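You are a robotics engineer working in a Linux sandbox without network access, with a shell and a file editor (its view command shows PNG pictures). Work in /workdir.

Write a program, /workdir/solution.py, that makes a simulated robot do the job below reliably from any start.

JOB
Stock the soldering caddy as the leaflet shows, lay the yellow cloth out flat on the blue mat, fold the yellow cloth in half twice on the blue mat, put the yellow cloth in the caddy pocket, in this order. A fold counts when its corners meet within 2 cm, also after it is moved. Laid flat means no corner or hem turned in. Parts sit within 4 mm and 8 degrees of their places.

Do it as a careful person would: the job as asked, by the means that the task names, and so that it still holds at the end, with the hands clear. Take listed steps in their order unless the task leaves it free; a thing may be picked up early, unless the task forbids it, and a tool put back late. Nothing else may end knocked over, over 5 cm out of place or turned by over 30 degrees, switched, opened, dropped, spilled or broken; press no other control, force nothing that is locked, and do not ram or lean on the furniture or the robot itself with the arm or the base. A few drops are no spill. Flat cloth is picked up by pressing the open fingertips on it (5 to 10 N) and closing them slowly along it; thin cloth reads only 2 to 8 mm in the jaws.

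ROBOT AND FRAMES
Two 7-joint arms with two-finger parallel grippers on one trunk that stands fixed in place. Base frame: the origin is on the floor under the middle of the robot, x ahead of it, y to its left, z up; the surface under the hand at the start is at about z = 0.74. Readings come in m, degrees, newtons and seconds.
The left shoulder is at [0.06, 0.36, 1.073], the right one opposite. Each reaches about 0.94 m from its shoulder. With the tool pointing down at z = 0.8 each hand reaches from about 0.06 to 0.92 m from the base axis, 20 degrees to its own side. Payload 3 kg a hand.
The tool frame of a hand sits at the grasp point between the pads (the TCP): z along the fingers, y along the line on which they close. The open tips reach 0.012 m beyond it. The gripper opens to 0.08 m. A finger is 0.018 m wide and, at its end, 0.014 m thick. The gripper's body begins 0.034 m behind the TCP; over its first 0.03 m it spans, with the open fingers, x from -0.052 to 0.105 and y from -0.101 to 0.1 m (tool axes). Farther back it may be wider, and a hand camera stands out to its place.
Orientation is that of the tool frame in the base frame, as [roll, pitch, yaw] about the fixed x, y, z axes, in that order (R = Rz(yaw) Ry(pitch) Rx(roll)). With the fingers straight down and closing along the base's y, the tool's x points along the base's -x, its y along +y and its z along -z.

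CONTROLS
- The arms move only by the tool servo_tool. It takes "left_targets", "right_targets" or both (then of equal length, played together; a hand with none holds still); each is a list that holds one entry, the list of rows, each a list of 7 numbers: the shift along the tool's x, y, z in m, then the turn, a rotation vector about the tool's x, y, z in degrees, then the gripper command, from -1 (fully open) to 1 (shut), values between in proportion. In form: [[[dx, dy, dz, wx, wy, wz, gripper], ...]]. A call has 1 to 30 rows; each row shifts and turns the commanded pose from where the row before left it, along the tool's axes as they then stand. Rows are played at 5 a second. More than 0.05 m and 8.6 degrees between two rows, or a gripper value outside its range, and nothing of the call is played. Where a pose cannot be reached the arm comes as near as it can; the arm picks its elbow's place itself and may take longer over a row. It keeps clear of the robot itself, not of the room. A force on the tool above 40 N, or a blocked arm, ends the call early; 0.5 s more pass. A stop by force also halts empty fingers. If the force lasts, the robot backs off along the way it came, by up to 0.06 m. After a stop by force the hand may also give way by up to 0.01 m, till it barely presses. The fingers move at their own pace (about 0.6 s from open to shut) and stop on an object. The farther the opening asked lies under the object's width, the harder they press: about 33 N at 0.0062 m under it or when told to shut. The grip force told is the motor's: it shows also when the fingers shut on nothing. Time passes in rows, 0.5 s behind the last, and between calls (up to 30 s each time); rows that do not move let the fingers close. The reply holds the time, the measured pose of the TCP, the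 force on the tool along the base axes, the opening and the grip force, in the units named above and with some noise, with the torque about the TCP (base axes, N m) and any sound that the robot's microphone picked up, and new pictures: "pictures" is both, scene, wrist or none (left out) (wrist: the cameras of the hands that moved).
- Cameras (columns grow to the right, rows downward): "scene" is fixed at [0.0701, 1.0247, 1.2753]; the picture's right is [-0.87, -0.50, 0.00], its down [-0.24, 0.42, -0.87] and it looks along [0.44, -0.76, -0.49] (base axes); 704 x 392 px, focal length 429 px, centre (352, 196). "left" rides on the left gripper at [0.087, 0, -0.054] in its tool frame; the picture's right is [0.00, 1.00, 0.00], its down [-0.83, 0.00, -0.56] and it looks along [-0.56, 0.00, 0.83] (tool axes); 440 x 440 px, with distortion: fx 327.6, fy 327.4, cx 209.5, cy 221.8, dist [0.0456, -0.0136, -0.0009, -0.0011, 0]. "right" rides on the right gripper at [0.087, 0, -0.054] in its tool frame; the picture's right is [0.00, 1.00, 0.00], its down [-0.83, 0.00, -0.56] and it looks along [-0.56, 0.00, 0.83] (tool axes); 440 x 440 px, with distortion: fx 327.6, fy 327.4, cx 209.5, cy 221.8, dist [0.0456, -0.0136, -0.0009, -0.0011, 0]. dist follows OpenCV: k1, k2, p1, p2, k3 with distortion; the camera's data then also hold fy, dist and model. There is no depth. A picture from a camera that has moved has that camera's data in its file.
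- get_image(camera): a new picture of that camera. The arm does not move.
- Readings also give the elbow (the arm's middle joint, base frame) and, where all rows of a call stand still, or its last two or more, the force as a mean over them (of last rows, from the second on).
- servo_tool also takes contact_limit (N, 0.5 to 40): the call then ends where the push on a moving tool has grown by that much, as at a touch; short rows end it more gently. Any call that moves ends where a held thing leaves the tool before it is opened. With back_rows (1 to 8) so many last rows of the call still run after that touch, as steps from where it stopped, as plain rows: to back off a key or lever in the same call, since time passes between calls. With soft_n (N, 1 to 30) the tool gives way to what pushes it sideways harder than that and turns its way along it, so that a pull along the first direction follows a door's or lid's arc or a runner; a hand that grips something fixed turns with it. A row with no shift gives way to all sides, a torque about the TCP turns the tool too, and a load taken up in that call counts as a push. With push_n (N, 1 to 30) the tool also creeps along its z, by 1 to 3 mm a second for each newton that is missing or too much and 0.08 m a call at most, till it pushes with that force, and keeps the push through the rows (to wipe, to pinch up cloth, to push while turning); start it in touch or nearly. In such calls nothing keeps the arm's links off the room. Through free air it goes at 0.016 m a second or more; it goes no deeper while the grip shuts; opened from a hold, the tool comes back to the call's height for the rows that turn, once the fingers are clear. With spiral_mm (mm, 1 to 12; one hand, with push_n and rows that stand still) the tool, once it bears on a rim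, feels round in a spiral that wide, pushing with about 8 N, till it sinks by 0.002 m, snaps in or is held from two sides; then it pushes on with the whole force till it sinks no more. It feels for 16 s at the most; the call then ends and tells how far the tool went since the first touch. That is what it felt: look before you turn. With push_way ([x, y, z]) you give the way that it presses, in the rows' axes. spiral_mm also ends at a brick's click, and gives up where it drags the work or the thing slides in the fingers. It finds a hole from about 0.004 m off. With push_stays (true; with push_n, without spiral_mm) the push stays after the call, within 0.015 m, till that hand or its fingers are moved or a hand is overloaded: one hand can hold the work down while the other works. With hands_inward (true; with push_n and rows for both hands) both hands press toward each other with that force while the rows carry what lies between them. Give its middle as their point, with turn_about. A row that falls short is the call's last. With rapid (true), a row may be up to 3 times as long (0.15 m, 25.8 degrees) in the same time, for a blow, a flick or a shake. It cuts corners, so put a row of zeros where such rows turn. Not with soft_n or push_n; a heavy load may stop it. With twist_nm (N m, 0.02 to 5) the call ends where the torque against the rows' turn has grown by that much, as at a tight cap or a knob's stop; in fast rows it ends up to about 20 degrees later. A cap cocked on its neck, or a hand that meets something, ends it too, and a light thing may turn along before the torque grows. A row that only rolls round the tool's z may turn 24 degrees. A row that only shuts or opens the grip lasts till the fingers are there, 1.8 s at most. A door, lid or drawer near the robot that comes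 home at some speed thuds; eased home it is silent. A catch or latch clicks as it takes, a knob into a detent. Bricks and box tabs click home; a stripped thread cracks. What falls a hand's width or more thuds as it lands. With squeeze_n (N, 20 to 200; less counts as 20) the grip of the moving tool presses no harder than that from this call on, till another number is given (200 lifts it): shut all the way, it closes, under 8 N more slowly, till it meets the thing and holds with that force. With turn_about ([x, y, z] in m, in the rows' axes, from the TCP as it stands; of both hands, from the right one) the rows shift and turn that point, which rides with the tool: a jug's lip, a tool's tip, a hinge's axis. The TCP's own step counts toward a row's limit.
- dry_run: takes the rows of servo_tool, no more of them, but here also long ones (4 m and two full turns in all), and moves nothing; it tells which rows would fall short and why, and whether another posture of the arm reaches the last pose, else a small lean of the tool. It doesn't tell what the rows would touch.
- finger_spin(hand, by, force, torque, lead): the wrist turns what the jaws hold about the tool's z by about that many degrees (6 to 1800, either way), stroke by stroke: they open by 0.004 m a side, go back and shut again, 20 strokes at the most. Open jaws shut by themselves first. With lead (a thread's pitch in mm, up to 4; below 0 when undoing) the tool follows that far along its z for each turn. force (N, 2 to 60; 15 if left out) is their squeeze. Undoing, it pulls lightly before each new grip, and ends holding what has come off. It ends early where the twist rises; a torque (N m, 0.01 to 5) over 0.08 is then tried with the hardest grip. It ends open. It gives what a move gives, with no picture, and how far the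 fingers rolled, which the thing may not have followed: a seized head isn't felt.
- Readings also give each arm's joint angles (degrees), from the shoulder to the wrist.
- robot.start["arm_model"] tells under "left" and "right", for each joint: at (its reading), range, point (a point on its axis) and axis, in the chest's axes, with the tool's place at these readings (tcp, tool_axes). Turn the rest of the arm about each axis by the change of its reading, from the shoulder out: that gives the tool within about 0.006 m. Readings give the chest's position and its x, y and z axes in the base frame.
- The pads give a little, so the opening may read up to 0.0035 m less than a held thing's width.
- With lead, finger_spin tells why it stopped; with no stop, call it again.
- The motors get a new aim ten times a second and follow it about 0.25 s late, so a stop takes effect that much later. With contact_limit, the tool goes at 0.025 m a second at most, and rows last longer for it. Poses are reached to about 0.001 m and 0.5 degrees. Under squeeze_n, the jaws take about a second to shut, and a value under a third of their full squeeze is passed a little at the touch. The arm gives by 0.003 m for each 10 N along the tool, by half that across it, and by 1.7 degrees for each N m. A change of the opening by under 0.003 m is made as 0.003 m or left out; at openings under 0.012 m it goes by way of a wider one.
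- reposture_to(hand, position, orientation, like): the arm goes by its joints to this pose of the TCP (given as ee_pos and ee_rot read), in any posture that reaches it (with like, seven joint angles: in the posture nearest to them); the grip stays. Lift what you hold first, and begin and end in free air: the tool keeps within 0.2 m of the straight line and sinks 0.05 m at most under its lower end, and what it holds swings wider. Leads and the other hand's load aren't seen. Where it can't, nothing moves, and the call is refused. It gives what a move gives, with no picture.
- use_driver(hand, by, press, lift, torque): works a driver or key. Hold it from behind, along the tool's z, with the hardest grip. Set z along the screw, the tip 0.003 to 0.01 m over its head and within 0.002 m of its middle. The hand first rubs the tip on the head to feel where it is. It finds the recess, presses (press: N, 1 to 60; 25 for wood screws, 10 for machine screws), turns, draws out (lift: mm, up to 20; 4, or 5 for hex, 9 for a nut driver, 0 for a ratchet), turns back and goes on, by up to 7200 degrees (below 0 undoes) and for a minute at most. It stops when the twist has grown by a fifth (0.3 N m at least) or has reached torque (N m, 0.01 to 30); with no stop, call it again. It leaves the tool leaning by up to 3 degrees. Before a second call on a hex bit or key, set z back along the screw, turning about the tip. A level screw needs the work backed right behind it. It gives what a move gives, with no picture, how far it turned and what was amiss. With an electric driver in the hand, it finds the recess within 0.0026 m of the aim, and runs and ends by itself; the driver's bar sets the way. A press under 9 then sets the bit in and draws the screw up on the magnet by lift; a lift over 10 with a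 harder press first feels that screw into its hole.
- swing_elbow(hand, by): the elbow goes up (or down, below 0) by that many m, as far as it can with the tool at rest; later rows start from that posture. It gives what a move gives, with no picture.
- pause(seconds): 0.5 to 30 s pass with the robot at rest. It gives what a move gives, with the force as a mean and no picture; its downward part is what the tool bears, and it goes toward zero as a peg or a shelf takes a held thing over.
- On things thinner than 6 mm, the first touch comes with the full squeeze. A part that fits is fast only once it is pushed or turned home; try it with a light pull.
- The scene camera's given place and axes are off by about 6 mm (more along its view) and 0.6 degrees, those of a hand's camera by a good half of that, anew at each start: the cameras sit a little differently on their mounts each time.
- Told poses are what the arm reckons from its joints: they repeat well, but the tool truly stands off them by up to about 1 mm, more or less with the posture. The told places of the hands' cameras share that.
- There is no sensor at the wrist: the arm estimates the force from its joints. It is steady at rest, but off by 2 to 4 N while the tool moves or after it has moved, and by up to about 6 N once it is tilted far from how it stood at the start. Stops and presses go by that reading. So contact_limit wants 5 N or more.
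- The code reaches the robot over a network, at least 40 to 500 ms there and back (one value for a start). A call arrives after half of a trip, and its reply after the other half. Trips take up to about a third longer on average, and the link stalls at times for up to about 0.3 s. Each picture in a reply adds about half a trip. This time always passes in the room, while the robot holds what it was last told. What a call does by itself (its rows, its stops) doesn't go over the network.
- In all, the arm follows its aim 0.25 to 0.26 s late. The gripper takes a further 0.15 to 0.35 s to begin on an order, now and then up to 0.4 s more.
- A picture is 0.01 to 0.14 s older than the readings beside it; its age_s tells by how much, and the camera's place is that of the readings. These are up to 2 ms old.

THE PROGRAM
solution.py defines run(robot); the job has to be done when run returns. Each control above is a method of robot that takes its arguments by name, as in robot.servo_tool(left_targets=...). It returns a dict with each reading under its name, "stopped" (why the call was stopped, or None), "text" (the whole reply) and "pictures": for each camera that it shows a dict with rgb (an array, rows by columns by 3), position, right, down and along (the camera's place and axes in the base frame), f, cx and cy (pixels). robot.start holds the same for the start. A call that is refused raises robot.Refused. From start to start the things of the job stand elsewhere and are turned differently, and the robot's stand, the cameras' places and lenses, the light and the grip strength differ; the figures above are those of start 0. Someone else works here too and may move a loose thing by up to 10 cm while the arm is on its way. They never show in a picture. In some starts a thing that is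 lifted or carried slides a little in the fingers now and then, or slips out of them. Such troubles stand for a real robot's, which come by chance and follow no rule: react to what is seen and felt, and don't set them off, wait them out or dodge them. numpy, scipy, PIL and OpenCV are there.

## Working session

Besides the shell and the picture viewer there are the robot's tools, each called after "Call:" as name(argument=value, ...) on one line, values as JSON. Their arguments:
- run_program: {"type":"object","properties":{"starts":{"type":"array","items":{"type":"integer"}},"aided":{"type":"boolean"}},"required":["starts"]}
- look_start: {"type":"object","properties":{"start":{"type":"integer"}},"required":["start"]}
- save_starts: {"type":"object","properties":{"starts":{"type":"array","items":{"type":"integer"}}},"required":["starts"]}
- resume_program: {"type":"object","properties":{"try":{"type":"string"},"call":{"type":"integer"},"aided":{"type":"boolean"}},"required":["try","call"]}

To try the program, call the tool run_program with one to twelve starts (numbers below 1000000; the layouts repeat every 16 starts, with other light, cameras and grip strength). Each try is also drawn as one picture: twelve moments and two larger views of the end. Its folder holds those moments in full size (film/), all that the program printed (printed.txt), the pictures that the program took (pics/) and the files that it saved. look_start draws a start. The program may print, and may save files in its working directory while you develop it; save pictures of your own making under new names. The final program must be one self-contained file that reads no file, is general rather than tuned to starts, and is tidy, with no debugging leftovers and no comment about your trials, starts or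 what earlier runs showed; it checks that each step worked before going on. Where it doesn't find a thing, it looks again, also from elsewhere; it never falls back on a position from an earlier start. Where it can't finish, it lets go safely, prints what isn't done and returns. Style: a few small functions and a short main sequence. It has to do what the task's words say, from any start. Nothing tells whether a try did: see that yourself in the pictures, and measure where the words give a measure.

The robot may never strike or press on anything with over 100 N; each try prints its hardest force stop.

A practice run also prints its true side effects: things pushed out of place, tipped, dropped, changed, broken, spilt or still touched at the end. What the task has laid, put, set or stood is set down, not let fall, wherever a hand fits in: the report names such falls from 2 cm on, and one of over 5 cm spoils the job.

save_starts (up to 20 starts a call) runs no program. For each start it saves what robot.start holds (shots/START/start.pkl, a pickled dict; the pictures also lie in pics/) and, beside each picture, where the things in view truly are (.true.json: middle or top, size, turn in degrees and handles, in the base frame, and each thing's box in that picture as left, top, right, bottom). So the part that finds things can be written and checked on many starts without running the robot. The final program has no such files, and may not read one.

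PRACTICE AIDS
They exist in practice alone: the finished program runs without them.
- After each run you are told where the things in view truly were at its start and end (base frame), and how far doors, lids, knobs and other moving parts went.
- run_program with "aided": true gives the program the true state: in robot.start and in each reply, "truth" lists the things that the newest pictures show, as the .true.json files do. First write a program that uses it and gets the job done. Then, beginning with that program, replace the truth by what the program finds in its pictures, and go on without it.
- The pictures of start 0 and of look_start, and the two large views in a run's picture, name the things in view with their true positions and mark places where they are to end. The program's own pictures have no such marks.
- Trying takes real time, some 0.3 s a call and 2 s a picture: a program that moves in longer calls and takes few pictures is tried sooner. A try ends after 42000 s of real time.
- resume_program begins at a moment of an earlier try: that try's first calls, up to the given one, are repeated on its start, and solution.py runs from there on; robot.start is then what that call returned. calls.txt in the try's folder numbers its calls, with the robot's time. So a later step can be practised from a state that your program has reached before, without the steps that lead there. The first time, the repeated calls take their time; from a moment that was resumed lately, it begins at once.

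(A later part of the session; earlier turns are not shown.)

View /workdir/v/m.png

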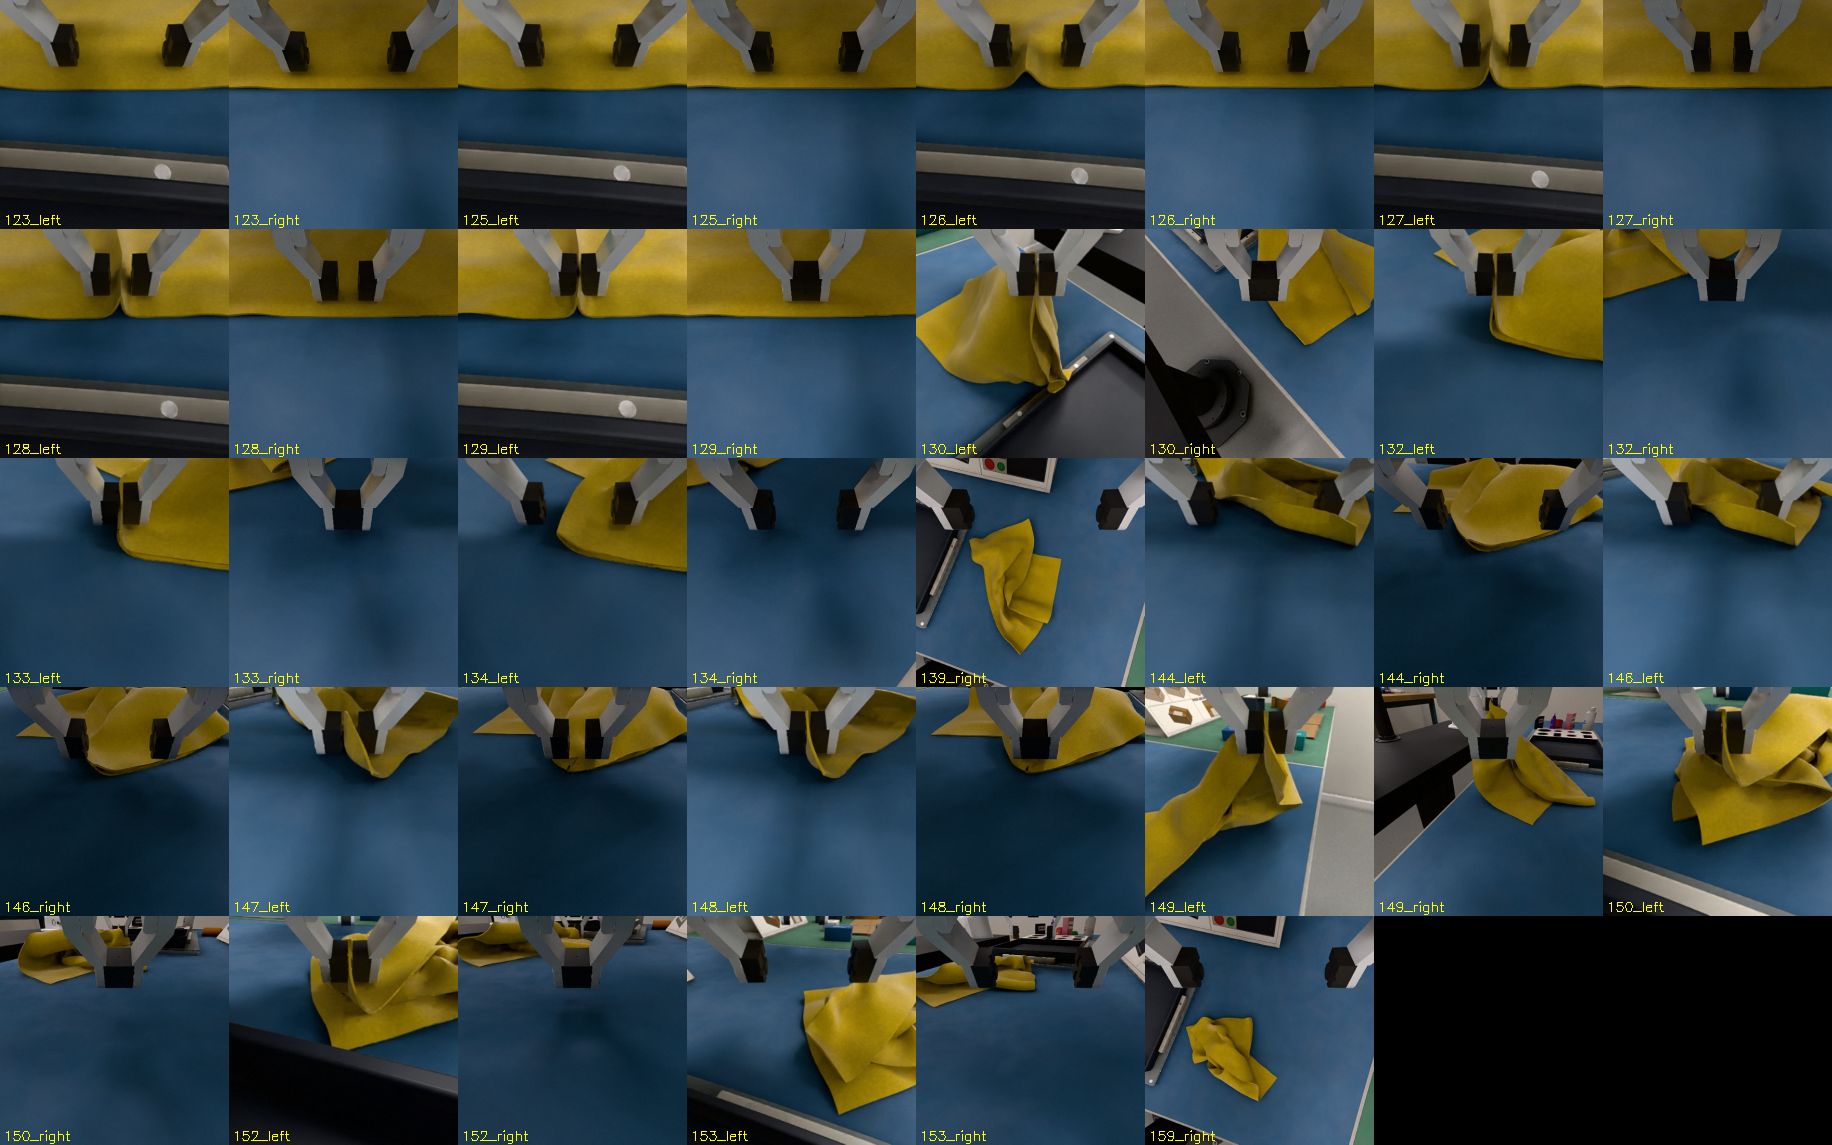

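```bash
cd /workdir && ls && wc -l src/*.py exp/*.py
```

```text
__pycache__
b.sh
build.sh
exp
fake.py
lg.sh
lr.sh
m.py
off.py
pics
runs
seq.py
shots
solution.py
src
start0
t_box.py
t_caddy0.py
t_cal.py
t_cls.py
t_col.py
t_dbg.py
t_dry.py
t_dry2.py
t_ear.py
t_find.py
t_fold.py
t_hov.py
t_once.py
t_pin.py
t_place.py
t_plan.py
t_plan2.py
t_plan3.py
t_prof.py
t_rel.py
t_res.py
t_smoke.py
t_train.py
t_train2.py
t_why.py
t_zoom.py
top.py
v
   295 src/a_core.py
   116 src/b_view.py
    52 src/b_view_old.py
    31 src/c_bench.py
    31 src/c_bench_old.py
    99 src/c_parts.py
    96 src/core0.py
    83 src/d_bench.py
   148 src/d_find.py
   351 src/d_stock.py
   285 src/e_cloth.py
    77 src/e_shape.py
   356 src/f_cloth.py
   256 src/f_cloth_021.py
   317 src/f_cloth_024.py
    34 src/view0.py
    22 exp/dbg.py
    20 exp/e1.py
    17 exp/e10.py
    33 exp/e11.py
    25 exp/e12.py
    17 exp/e13.py
    35 exp/e14.py
    20 exp/e15.py
    21 exp/e16.py
    32 exp/e17.py
    21 exp/e18.py
    19 exp/e19.py
    32 exp/e2.py
     8 exp/e20.py
    43 exp/e21.py
    23 exp/e3.py
    72 exp/e4.py
    22 exp/e5.py
    83 exp/e6.py
     9 exp/e7.py
    28 exp/e8.py
    41 exp/e9.py
    32 exp/r1.py
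    39 exp/r2.py
    17 exp/res.py
  3358 total
```

```bash
cd /workdir && cat exp/res.py exp/r1.py exp/r2.py exp/dbg.py
```

```text
SETUP={505: ([0.4837, 0.2051, 0.772], [-0.0011, 0.0002, 0.0012, -0.0005, -0.0054, 0.0058], [0.0047, -0.0024, -0.0041, -0.0055, -0.002, 0.0009]), 454: ([0.5336, 0.1554, 0.772], [0.0014, 0.0011, -0.0052, 0.0022, 0.0024, -0.0003], [0.0025, 0.0003, 0.0121, -0.0009, 0.0041, -0.0075]), 488: ([0.4337, 0.2558, 0.772], [0.0034, 0.0004, 0.0014, -0.0045, 0.0054, -0.0036], [-0.0033, 0.0009, 0.0008, -0.0036, 0.0012, 0.0013]), 448: ([0.5845, 0.2049, 0.7719], [0.0008, 0.0039, -0.0049, 0.0014, 0.0062, -0.0022], [-0.0023, -0.0076, -0.0006, -0.0045, 0.0029, -0.0027]), 474: ([0.485, 0.1556, 0.772], [-0.0022, -0.0052, -0.0053, 0.0037, 0.0035, 0.0013], [-0.0028, 0.0028, 0.0016, -0.0092, 0.004, -0.0001]), 450: ([0.5345, 0.3552, 0.772], [-0.0014, -0.0026, -0.0019, 0.0005, -0.0028, -0.001], [-0.0023, -0.0025, 0.0029, -0.0025, 0.0078, 0.0026]), 511: ([0.434, 0.2059, 0.772], [0.0045, -0.0002, 0.0031, -0.0058, -0.0002, 0.0054], [-0.0023, 0.0023, -0.0014, 0.0032, 0.0003, -0.0009]), 468: ([0.4355, 0.2543, 0.7719], [0.0001, -0.0021, -0.0049, -0.0026, 0.003, -0.001], [0.0037, 0.0001, 0.0069, -0.0011, 0.0051, -0.0009]), 509: ([0.5357, 0.2051, 0.7719], [-0.0018, -0.0007, 0.0019, -0.0007, 0.0065, 0.0054], [0.001, 0.0016, 0.0128, -0.0054, 0.003, 0.0086]), 465: ([0.535, 0.3051, 0.7719], [0.001, 0.0019, -0.0032, -0.0063, -0.0025, 0.0079], [0.0041, -0.0004, 0.0077, -0.0035, 0.004, 0.0063]), 491: ([0.5348, 0.2554, 0.772], [0.0017, -0.0005, -0.0023, -0.0076, -0.0006, 0.0074], [0.0006, -0.0002, 0.0043, -0.0086, 0.0052, 0.0006]), 483: ([0.4843, 0.2061, 0.7719], [0.0009, 0.0019, -0.0027, -0.0065, -0.0017, -0.0012], [-0.0004, 0.0046, -0.0067, 0.0003, 0.0017, -0.002])}
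PICS='wrist'; TRIES=10; NEAT=NEAT2=.045; DIAGONAL=0
def true(): return np.array(TRUTH['yellow cloth']['own_corners'])
def gaps(tag):
    c=true(); t=TRUTH['yellow cloth']; log(tag,'gaps',(np.sort([norm(c[i]-c[j]) for i in range(4) for j in range(i)])*1000).round().astype(int),'xy',(c[:,:2]*1000).round().astype(int),'z',((c[:,2]-MAT)*1000).round().astype(int),'top',round((t['top_z']-MAT)*1000),'open',t['lies_open'])
def resume(robot):
    rig=Rig(robot); v=rig.view('right'); b=np.array(TRUTH['yellow cloth']['centre'])
    key=START if START in SETUP else min(SETUP,key=lambda s:abs(s-MINE))
    c,rig.mount['left'],rig.mount['right']=map(np.array,SETUP[key]); import warnings; warnings.simplefilter('ignore'); bench=Bench((c,np.eye(3)),leaflet_parts(),[v]); bench.grey=np.array([90.,90,90])
    for p in bench.parts: p.pose=bench.seat(p,90)
    v.aim(rig.mount['right']); bench.note(v); bench.free=ndimage.minimum_filter1d(bench.free,25)
    log('resumed',START,key,_os.getcwd(),rig.now['t']); gaps('START')
    return rig,bench,Terrain(bench,bench.solids())
def square(u):
    c=true()[:,:2]; m=c.mean(0); order=[int(np.argmax((c-m)@(a*u+b*across(u)))) for a,b in ((-1,1),(1,1),(1,-1),(-1,-1))]; c=c[order]
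    return c,unit(c[1]+c[2]-c[0]-c[3]),order
MINE=491
WIDE=.052
def ridge(hand,point,normal,to_partner,layers=1,wide=WIDE):
    g=Pinch(hand,point,normal,to_partner,layers,wide-GAP); g.R=g.upright; g.start=g.end=point; return g
def pinch_ridge(rig,grips):
    hands=[g.hand for g in grips]; floor=THICK*grips[0].layers*2
    come_over(rig,grips)
    rig.play({h:[(*rig.pose(h),rig.opening[h])]*7 for h in hands},push_n=7,squeeze_n=200); say(rig,'pressed',hands); log('  torque',[rig.now[h+'_ft_torque'] for h in hands])
    for lo in (grips[0].bite-.012,.006+floor):
      for attempt in range(3):
        wide=min(grips[0].bite+GAP,max(rig.width(h) for h in hands)); op=np.r_[wide,np.arange(wide-.004,lo+.001,-.004),lo,lo]
        stop=rig.play({h:[(*rig.pose(h),o) for o in op] for h in hands},push_n=7,pictures=PICS); gaps('closing')
        if not stop or max(rig.width(h) for h in hands)<lo+.008: break
    rig.play({h:[(*raised(rig.pose(h),.001),0)]*4 for h in hands},pictures=PICS); say(rig,'ridge',hands); gaps('ridge')
def drape(rig,grips,hem,way,length,line):
    carry=Carry(rig,grips); m=carry.start
    carry.move([(m,.04,carry.line),(m,length*.7,carry.line),(m,length+.02,carry.line),(hem-way*.04,length+.02,line)]+[(hem-way*.04,length+.02,line)]*3,.12,pictures=PICS); gaps('hanging')
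    carry.lay(hem,way,length,length-.04,line,0,.04); gaps('laid')
    carry.move([(hem+way*(length+.012),.004*grips[0].layers+.004,line)],.08,pictures=PICS); gaps('down')
    P={h:rig.pose(h) for h in carry.hands}
    rig.play({h:[(p+np.r_[way*s,z],R,o) for s,z,o in ((.005,0,.02),(.012,0,.04),(.02,0,.05),(.02,0,.05),(.02,.02,.05),(.02,.05,.05))] for h,(p,R) in P.items()},pictures=PICS); gaps('released')
def run(robot):
    rig,bench,terrain=resume(robot)
    c,u,order=square(toward(0)); v=across(u); L,R=(c[0]+c[1])/2-v*.02,(c[2]+c[3])/2+v*.02
    grips=[ridge('left',L,u,R-L),ridge('right',R,u,L-R)]; log([g.stretch() for g in grips],order)
    pinch_ridge(rig,grips)
    mid=c.mean(0); drape(rig,grips,mid-u*.06,u,SIDE/2-WIDE/2,heading(v))
    shape=look_at_cloth(rig,bench,mid,.006); gaps('ONCE')
    Q=shape.rectangle(u)[0]; log(Q); a=unit(Q[1]-Q[2]); p=Q[1:3].mean(0)+across(a)*.02
    g=ridge('right',p,a,-across(a),2,.06); log(g.stretch(),g.yaw)
    rig.travel('left',above(bench.corner+[.18,.42],.28),tool(-60))
    pinch_ridge(rig,[g]); drape(rig,[g],p+a*.06,-a,SIDE/2-.03,Carry(rig,[g]).line)
    shape=look_at_cloth(rig,bench,mid,.008); gaps('TWICE'); say(rig,'END')
OFF=.013; U2=50
def ridge(hand,point,normal,to_partner,layers=1,wide=.052,lean=None):
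    g=Pinch(hand,point,normal,to_partner,layers,wide-GAP)
    if lean is not None: g.upright=leaned(tool(g.yaw),toward(g.yaw),lean)
    g.R=g.upright; g.start=g.end=point; return g
def pinch_ridge(rig,grips):
    hands=[g.hand for g in grips]; floor=THICK*grips[0].layers*2
    log('over',come_over(rig,grips))
    rig.play({h:[(*rig.pose(h),rig.opening[h])]*7 for h in hands},push_n=7,squeeze_n=200,pictures=PICS); say(rig,'pressed',hands); log('  torque',[rig.now[h+'_ft_torque'] for h in hands])
    for lo in (grips[0].bite-.012,.006+floor):
      for attempt in range(3):
        wide=min(grips[0].bite+GAP,max(rig.width(h) for h in hands)); op=np.r_[wide,np.arange(wide-.004,lo+.001,-.004),lo,lo]
        stop=rig.play({h:[(*rig.pose(h),o) for o in op] for h in hands},push_n=7,pictures=PICS); gaps('closing')
        if not stop or max(rig.width(h) for h in hands)<lo+.008: break
    rig.play({h:[(*raised(rig.pose(h),.001),0)]*4 for h in hands},pictures=PICS); say(rig,'ridge',hands); gaps('ridge')
def drape(rig,grips,hem,way,length,line):
    carry=Carry(rig,grips); m=carry.start; to=hem-way*.05
    carry.move([(m,.04,carry.line),(m,length*.7,carry.line),(m,length+.025,carry.line)]+[(m+(to-m)*s,length+.025,carry.line+(line-carry.line)*s) for s in (.33,.67,1,1,1)],.12,pictures=PICS); gaps('hanging')
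    carry.lay(hem-way*.01,way,length,length-.04,line,0,.04); gaps('laid')
    carry.move([(hem+way*(length+.002),.004*grips[0].layers+.004,line)],.08,pictures=PICS); gaps('down')
    P={h:rig.pose(h) for h in carry.hands}
    rig.play({h:[(p+np.r_[way*s,z],R,o) for s,z,o in ((.005,0,.02),(.012,0,.04),(.02,0,.05),(.02,0,.05),(.02,.02,.05),(.02,.05,.05))] for h,(p,R) in P.items()},pictures=PICS); gaps('released')
def run(robot):
    rig,bench,terrain=resume(robot)
    c,u,order=square(toward(0)); v=across(u); L,R=(c[0]+c[1])/2-v*.016-u*OFF/2,(c[2]+c[3])/2+v*.016-u*OFF/2
    if START==483: L=L+u*.006
    grips=[ridge('left',L,u,R-L),ridge('right',R,u,L-R)]; log([g.stretch() for g in grips],order)
    pinch_ridge(rig,grips)
    mid=np.array([.5,bench.corner[1]-.19]); u=toward(U2); v=across(u)
    drape(rig,grips,mid+v*SIDE/4,-v,SIDE/2-.026,U2)
    shape=look_at_cloth(rig,bench,mid,.006); gaps('ONCE')
    c=true()[order,:2]; log('lower-top',(c[[1,2]]-c[[0,3]])@np.c_[v,u])
    Q=shape.rectangle(u)[0]; log(Q); u=unit(c[1]-c[2]); v=across(u); L=c[1:3].mean(0)
    i=int(np.argmax((shape.ring-L)@v-9*(abs((shape.ring-L)@u)>.01))); log('hem bow',(shape[i]-L)@v)
    j=int(np.argmax(-(shape.ring-L)@v-9*(abs((shape.ring-L)@u)>.01))); R=L+v*((shape[j]-L)@v+.009); L=L+v*((shape[i]-L)@v-.008)
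    grips=[ridge('left',L,u,R-L,1,.06,18),ridge('right',R,u,L-R,2,.06,22)]; log(norm(L-R),[g.stretch() for g in grips],elbow_room(grips))
    pinch_ridge(rig,grips); grips[0].layers=2
    u=toward(20); drape(rig,grips,mid-u*SIDE/4,u,SIDE/2-.03,110)
    shape=look_at_cloth(rig,bench,mid,.008); gaps('TWICE'); say(rig,'END')
import time as _time, os as _os
_T0=_time.time()
_LOG=open('log.txt','w')
try: START=int(_os.getcwd().split('start')[-1])
except Exception: START=0
VAR=START//16
TRUTH={}
def log(*a):
    print(*[np.round(x,4).tolist() if isinstance(x,(np.ndarray,np.floating,float)) else x for x in a],file=_LOG,flush=True)
def note_truth(reply):
    for t in reply.get('truth') or []: TRUTH[t['name']]=t
def say(rig, tag, hands=HANDS):
    n=rig.now
    log(tag, 't',n['t'], 'real %.0f'%(_time.time()-_T0), *[f"| {h[0]} {n[h+'_ee_pos']} F {n[h+'_ft_force']} w {n[h+'_grip_width']}" for h in hands])
def cl(tag):
    c=TRUTH.get('yellow cloth')
    if c: log(tag,c['own_corners'],'open',c['lies_open'],'top',c['top_z'],{k:v for k,v in c.items() if k not in ('name','centre','corners','own_corners','lies_open','top_z','box')} or '')
TN={'mask bottle':'solder mask bottle','tinner pot':'tip tinner pot','paste jar':'solder paste jar'}
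def tell(part, text):
    t=TRUTH.get(TN.get(part.name,part.name))
    if not part.pose: return log('  ',part.name,text,'NOT FOUND',t and t['centre'])
    log('  ',part.name,text,'at',part.pose[0].round(3),'tilt %.0f'%part.tilt(),*(['err',((part.pose[0]-t['centre'])*1000).round(1),'true tilt',t['tilt']] if t else []))
```

```bash
cd /workdir && cat src/a_core.py src/e_shape.py
```

```text
import itertools

import cv2
import numpy as np
from scipy import ndimage
from scipy.optimize import least_squares
from scipy.spatial import ConvexHull
from scipy.spatial.transform import Rotation

HANDS = ("left", "right")
SHOULDER = {"left": np.array([0.06, 0.36, 1.073]), "right": np.array([0.06, -0.36, 1.073])}
LENS = np.array([0.087, 0.0, -0.054])
UP = np.array([0.0, 0.0, 1.0])
DOWN = np.diag([-1.0, 1.0, -1.0])
MAT = 0.74


class Unfinished(Exception):
    """The job can't be taken any further."""


# ---------------------------------------------------------------- geometry

def unit(v):
    return np.asarray(v, float) / max(np.linalg.norm(v), 1e-12)


def norm(v):
    return np.linalg.norm(v, axis=-1)


def turn(axis, degrees):
    return Rotation.from_rotvec(unit(axis) * degrees, degrees=True).as_matrix()


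def swing(a, b):
    """The least turn that takes one unit vector to another."""
    return turn(np.cross(a, b), np.degrees(np.arctan2(norm(np.cross(a, b)), a @ b)))


def heading(v):
    return np.degrees(np.arctan2(v[1], v[0]))


def toward(degrees):
    return np.array([np.cos(np.radians(degrees)), np.sin(np.radians(degrees))])


def across(v):
    """The level vector a quarter turn to the left of v."""
    return np.array([-v[1], v[0]])


def nearest(angle, to, period=360):
    return to + (angle - to + period / 2) % period - period / 2


def above(xy, height):
    return np.array([xy[0], xy[1], MAT + height])


def compose(a, b):
    """A pose given in the axes of another; a pose is a place and axes."""
    return a[0] + a[1] @ b[0], a[1] @ b[1]


def inverse(pose):
    return -pose[0] @ pose[1], pose[1].T


def shifted(pose, x):
    return pose[0] + x[:3], Rotation.from_rotvec(x[3:]).as_matrix() @ pose[1]


def placed(points, pose):
    return pose[0] + points @ pose[1].T


def raised(pose, by):
    return pose[0] + UP * by, pose[1]


def angle_between(R, S):
    return np.degrees(Rotation.from_matrix(S.T @ R).magnitude())


def tool(yaw=0.0, pitch=0.0):
    """Fingers down and turned by yaw; a pitch above 0 swings the tips to the camera's side."""
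    return turn(UP, yaw) @ turn([0, 1, 0], pitch) @ DOWN


def leaned(R, way, degrees):
    """R with the fingertips swung toward a level direction."""
    return turn([way[1], -way[0], 0], degrees) @ R


def easy_yaw(hand, p):
    """The yaw at which the last wrist joint is in the middle of its range."""
    return heading(p[:2] - SHOULDER[hand][:2]) + (-45 if hand == "left" else 45)


def reach_left(hand, p, R=DOWN):
    """How far inside the arm's reach a pose lies (below 0: outside)."""
    wrist = p - 0.21 * R[:, 2] - SHOULDER[hand]
    return min(0.718 - np.hypot(norm(wrist[:2]) - 0.088, wrist[2]), norm(wrist[:2]) - 0.315)


def in_reach(hand, p, R):
    """The pose, leaned as little as the arm needs to get there."""
    out = unit(p[:2] - SHOULDER[hand][:2])
    tries = (leaned(R, out, lean) for lean in sorted(range(-40, 42, 2), key=abs))
    return p, next((S for S in tries if reach_left(hand, p, S) > 0.004), R)


def tip_depth(R, opening):
    """How far the fingertips reach below the TCP."""
    return abs(R[2]) @ [0.009, opening / 2 + 0.014, 0.012]


def box(low, high):
    return np.array(list(itertools.product(*zip(low, high))), float)


def circle(radius, z):
    return np.c_[toward(np.arange(0, 360, 10)).T * radius, np.full(36, z)]


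def fingers(opening):
    """The corners of both fingers in the tool's axes."""
    side = [(0, 0.012), (0.014, 0.012), (0.027, -0.016), (0.027, -0.034), (0, -0.034)]
    return np.array([[(x, s * (opening / 2 + y), z) for y, z in side for x in (-0.01, 0.01)] for s in (1, -1)])


PALM = [box((-0.023, -0.102, -0.045), (0.023, 0.102, -0.034)), box((-0.03, -0.102, -0.11), (0.03, 0.102, -0.045)),
        box((-0.052, -0.017, -0.088), (0, 0.017, -0.046)), box((0, -0.016, -0.085), (0.116, 0.016, -0.048)),
        np.r_[circle(0.05, -0.27)[::3], circle(0.05, -0.1)[::3]]]


def forearm(hand, p, R):
    """Where the elbow and the wrist are when the elbow is up."""
    shoulder, z = SHOULDER[hand], R[:, 2]
    top = p - 0.21 * z
    wrist = top - 0.088 * unit(top - shoulder - (top - shoulder) @ z * z)
    way, far = unit(wrist - shoulder), norm(wrist - shoulder)
    part = (far ** 2 + 0.327 ** 2 - 0.393 ** 2) / (2 * far)
    return shoulder + part * way + np.sqrt(max(0.327 ** 2 - part ** 2, 0)) * unit(UP - way[2] * way), wrist


def wrist_bend(hand, p, R):
    """The angle between forearm and tool; the wrist flails where it is small."""
    elbow, wrist = forearm(hand, p, R)
    return np.degrees(np.arccos(unit(wrist - elbow) @ R[:, 2]))


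def arm_balls(hand, p, R):
    """Balls (middles, radii) that cover the forearm and the hand."""
    body = np.array([[0, 0, -0.21], [0, 0, -0.15], [0, 0.07, -0.07], [0, -0.07, -0.07], [-0.02, 0, -0.07], [0.095, 0, -0.067]])
    return np.r_[np.linspace(*forearm(hand, p, R), 7), placed(body, (p, R))], np.array([0.06] * 8 + [0.05, 0.032, 0.032, 0.032, 0.022])


def arms_apart(left, right):
    """The clearance between the arms at two poses."""
    (a, r), (b, s) = arm_balls("left", *left), arm_balls("right", *right)
    return (norm(a[:, None] - b) - r[:, None] - s).min()


# ---------------------------------------------------------------- moving

def split(hand, p, R):
    """A pose as place, lean and yaw, in which straight paths stay clear of the wrist's limits."""
    axis = np.cross(-UP, R[:, 2])
    lean = unit(axis) * np.degrees(np.arctan2(norm(axis), -R[2, 2]))
    flat = Rotation.from_rotvec(-lean, degrees=True).as_matrix() @ R @ DOWN
    return np.r_[p, lean[:2], nearest(heading(flat[:, 0]), easy_yaw(hand, p))]


def join(a):
    return a[:3], Rotation.from_rotvec([a[3], a[4], 0], degrees=True).as_matrix() @ tool(a[5])


class Rig:
    """The robot, moved by poses in the base frame."""

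    def __init__(self, robot):
        self.robot, self.now = robot, robot.start
        self.opening = {hand: min(self.width(hand), 0.08) for hand in HANDS}
        self.mount = {hand: np.zeros(6) for hand in HANDS}

    def pose(self, hand):
        angles = self.now[hand + "_ee_rot"]
        return np.array(self.now[hand + "_ee_pos"]), Rotation.from_euler("xyz", angles, degrees=True).as_matrix()

    def width(self, hand):
        return self.now[hand + "_grip_width"]

    def view(self, hand):
        reply = self.robot.get_image(camera=hand)
        note_truth(reply)  #DEV
        p, R = self.pose(hand)
        return View(reply["pictures"][hand], self.mount[hand], p + fingers(self.width(hand)) @ R.T)

    def rows(self, hand, track):
        (p, R), rows = self.pose(hand), []
        for q, S, opening in track:
            spin = Rotation.from_matrix(R.T @ S).as_rotvec(degrees=True)
            rows.append([float(v) for v in (*R.T @ (q - p), *spin, np.clip(1 - opening / 0.04, -1, 1))])
            p, R = q, S
        return [rows]

    def play(self, tracks, **options):
        """Plays one (place, axes, opening) per row and hand; tells why it was stopped, if it was."""
        for call in range(8):
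            if not all(self.is_at(h, *track[0][:2], 0.0499, 8.5) for h, track in tracks.items()):
                bridge = self.tracks({h: track[:1] for h, track in tracks.items()}, 0.2)
                tracks = {h: [*bridge[h], *track[1:]] for h, track in tracks.items()}
                log("  LAG", self.now["t"], len(bridge[next(iter(bridge))]))  #DEV
            self.now = self.robot.servo_tool(**{h + "_targets": self.rows(h, track[:30]) for h, track in tracks.items()}, **options)
            self.opening.update({h: track[:30][-1][2] for h, track in tracks.items()})
            tracks = {h: track[30:] for h, track in tracks.items()}
            note_truth(self.now)  #DEV
            if self.now["stopped"]: log("  STOP", self.now["t"], self.now["stopped"][:150])  #DEV
            if self.now["stopped"] or not any(tracks.values()):
                break
        return self.now["stopped"]

    def tracks(self, ways, speed):
        """Rows through each hand's goals (place, axes or None[, opening]), the hands keeping step."""
        at = {h: np.r_[split(h, *self.pose(h)), self.opening[h]] for h in ways}
        tracks = {h: [] for h in ways}
        for goals in zip(*ways.values()):
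            to = {h: np.r_[np.r_[g[0], at[h][3:6]] if g[1] is None else split(h, *g[:2]), g[2] if g[2:] else at[h][6]]
                  for h, g in zip(ways, goals)}
            steps = max(max(norm((to[h] - at[h])[:3]) * 5 / speed, norm((to[h] - at[h])[3:6]) / 7, 1) for h in ways)
            for s, h in itertools.product(np.linspace(0, 1, int(np.ceil(steps)) + 1)[1:], ways):
                a = at[h] + s * (to[h] - at[h])
                tracks[h].append((*join(a), a[6]))
            at = to
        return tracks

    def move(self, ways, speed=0.2, **options):
        return self.play(self.tracks(ways, speed), **options)

    def is_at(self, hand, p, R, gap=0.003, degrees=1.5):
        q, S = self.pose(hand)
        return norm(q - p) < gap and angle_between(R, S) < degrees

    def go(self, ways, speed=0.24):
        """Moves through free air and makes up for what fell short; tells whether the hands got there."""
        ends = {h: [track[-1]] for h, track in self.tracks(ways, speed).items()}
        for attempt in range(3):
            if self.move(ends if attempt else ways, speed):
                return False
            if all(self.is_at(h, *ends[h][0][:2]) for h in ends):
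                return True
            log("  SHORT", self.now["t"], {h: np.round(split(h, *self.pose(h)) - split(h, *ends[h][0][:2]), 3).tolist() for h in ends})  #DEV
        return False

    def can_reach(self, ways):
        """Whether the arms get through the goals, each other and their own limits counted."""
        tracks = {h: track[(len(track) - 1) % 4::4] for h, track in self.tracks(ways, 0.24).items()}
        try:
            text = self.robot.dry_run(**{h + "_targets": self.rows(h, track[-30:]) for h, track in tracks.items()})["text"]
        except self.robot.Refused as why:
            log("  REFUSED", why)  #DEV
            return False
        if "every row is in reach" not in text: log("  dry", text[:400].replace("\n", " "))  #DEV
        return "every row is in reach" in text

    def unwind(self, hand, goal=None):
        """Brings an elbow that has swung aside back up, or a stuck arm to its goal; the hand must be in free air."""
        angles, (p, R) = self.now[hand + "_joint angles"], goal or self.pose(hand)
        if abs(angles[2]) < 25 and (abs(angles[4]) < 25 or R[2, 2] > -0.95) and self.is_at(hand, p, R, 0.02, 8):
            return
        side, out = 1 if hand == "right" else -1, heading(p[:2] - SHOULDER[hand][:2])
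        like = [side * out, 0, 0, 120, 0, 60, side * (out - split(hand, p, R)[5])]
        try:
            self.now = self.robot.reposture_to(hand=hand, position=p.tolist(), like=[float(a) for a in like],
                                               orientation=Rotation.from_matrix(R).as_euler("xyz", degrees=True).tolist())
            log("  unwind", hand, angles, self.now[hand + "_joint angles"])  #DEV
        except self.robot.Refused as why:
            log("  unwind refused", why)  #DEV
            pass

    def travel(self, hand, p, R):
        """Takes the empty hand to a pose high over the bench, keeping it off its shoulder."""
        here, out = self.pose(hand)[0], self.pose(hand)[0] - SHOULDER[hand]
        clear = here + np.r_[unit(out[:2]) * max(0.42 - norm(out[:2]), 0), max(MAT + 0.16 - here[2], 0)]
        self.go({hand: [(clear, None)] * bool(norm(clear - here) > 0.01) + [(p, R, 0.08)]})
        self.unwind(hand, (p, R))

    def lift(self, hands, height):
        """Takes the hands straight up to at least this height over the mat."""
        self.move({h: [(np.maximum(self.pose(h)[0], [-9, -9, MAT + height]), None)] for h in hands})


# ---------------------------------------------------------------- the cloth: its shape

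SIDE = 0.295
STEP = 0.002


class Shape:
    """The cloth's outline on the mat, counterclockwise in even steps, with its tips."""

    def __init__(self, points):
        ring = np.r_[points, points[:1]]
        along = np.r_[0, np.cumsum(norm(np.diff(ring, axis=0)))]
        ring = np.stack([np.interp(np.arange(0, along[-1], STEP), along, c) for c in ring.T], 1)
        area = cv2.contourArea(ring.astype(np.float32), oriented=True)
        self.ring = ndimage.gaussian_filter1d(ring if area > 0 else ring[::-1], 0.7, axis=0, mode="wrap")
        self.area, self.middle = abs(area), ring.mean(0)
        back, ahead = (np.roll(self.ring, k, 0) - self.ring for k in (12, -12))
        angle = (heading(back.T) - heading(ahead.T)) % 360
        self.tips = list(np.nonzero((angle == ndimage.minimum_filter1d(angle, 21, mode="wrap")) & (angle < 140))[0])

    def __getitem__(self, index):
        return self.ring[index % len(self.ring)]

    def between(self, i, j):
        return self[np.arange(i, j + np.sign(j - i), np.sign(j - i))]

    def line(self, i, j):
        """A point of the outline between two indices, and the outward normal there."""
        points = self.between(min(i, j), max(i, j))
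        half = len(points) // 2
        return points.mean(0), -across(unit(points[-half:].mean(0) - points[:half].mean(0)))

    def waviness(self, i, j):
        points = self.between(i, j)
        return abs((points - points[0]) @ across(unit(points[-1] - points[0]))).max()

    def corner(self, i):
        """Where the hems at a tip would meet, and how much (0 to 1) the tip looks like a flat corner."""
        (a, m), (b, n) = self.line(i - 28, i - 7), self.line(i + 7, i + 28)
        if abs(m @ n) > 0.8:
            return self[i], 0.0
        meet = np.linalg.solve([m, n], [a @ m, b @ n])
        missing = norm(self.between(i - 8, i + 8) - meet).min()
        wavy = sum(self.waviness(i + 2 * s, i + 55 * s) for s in (-1, 1))
        return meet, np.exp(-(m @ n / 0.33) ** 2 - (missing / 0.012) ** 2 - (wavy / 0.028) ** 2)

    def rectangle(self, u):
        """The corners near left, far left, far right and near right, u being the way from near to far."""
        ends = [int(np.argmax(self.ring @ (a * u + b * across(u)))) for a, b in ((-1, 1), (1, 1), (1, -1), (-1, -1))]
        return np.array([self.corner(i)[0] for i in ends]), ends

    def is_flat(self, u):
        corners, ends = self.rectangle(u)
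        sides = norm(corners - np.roll(corners, 1, 0))
        missing = [norm(self.ring - c).min() for c in corners]
        dents = [self.waviness(i, i + (j - i) % len(self.ring)) if i != j else 1 for i, j in zip(ends, np.roll(ends, 1))]
        log("  flat?", self.area / SIDE ** 2, sides, np.array(missing), np.array(dents))  #DEV
        return self.area > 0.945 * SIDE ** 2 and abs(sides - SIDE).max() < 0.022 and max(missing) < 0.01 and max(dents) < 0.018


def cloth_in(view, height=0.002):
    outlines, _ = cv2.findContours(yellow(view).astype(np.uint8), cv2.RETR_EXTERNAL, cv2.CHAIN_APPROX_NONE)
    points = view.on_level(max(outlines, key=cv2.contourArea)[:, 0], MAT + height)[:, :2]
    return Shape(points)


def look_at_cloth(rig, bench, middle=None, height=0.002):
    """The cloth's shape, seen over the whole free strip or from right above a place."""
    rig.lift(HANDS, 0.1)
    rig.travel("left", above(bench.corner + [0.18, 0.42], 0.28), tool(-60))
    wide = camera_at(above(bench.corner + [0.075, -0.2], 0.47), 0, 10)
    rig.travel("right", *(wide if middle is None else camera_at(above(middle, 0.37), 20, 28)))
    view = bench.note(rig.view("right"))
    cl("state" if middle is None else "close")  #DEV
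    return cloth_in(view, height)
```

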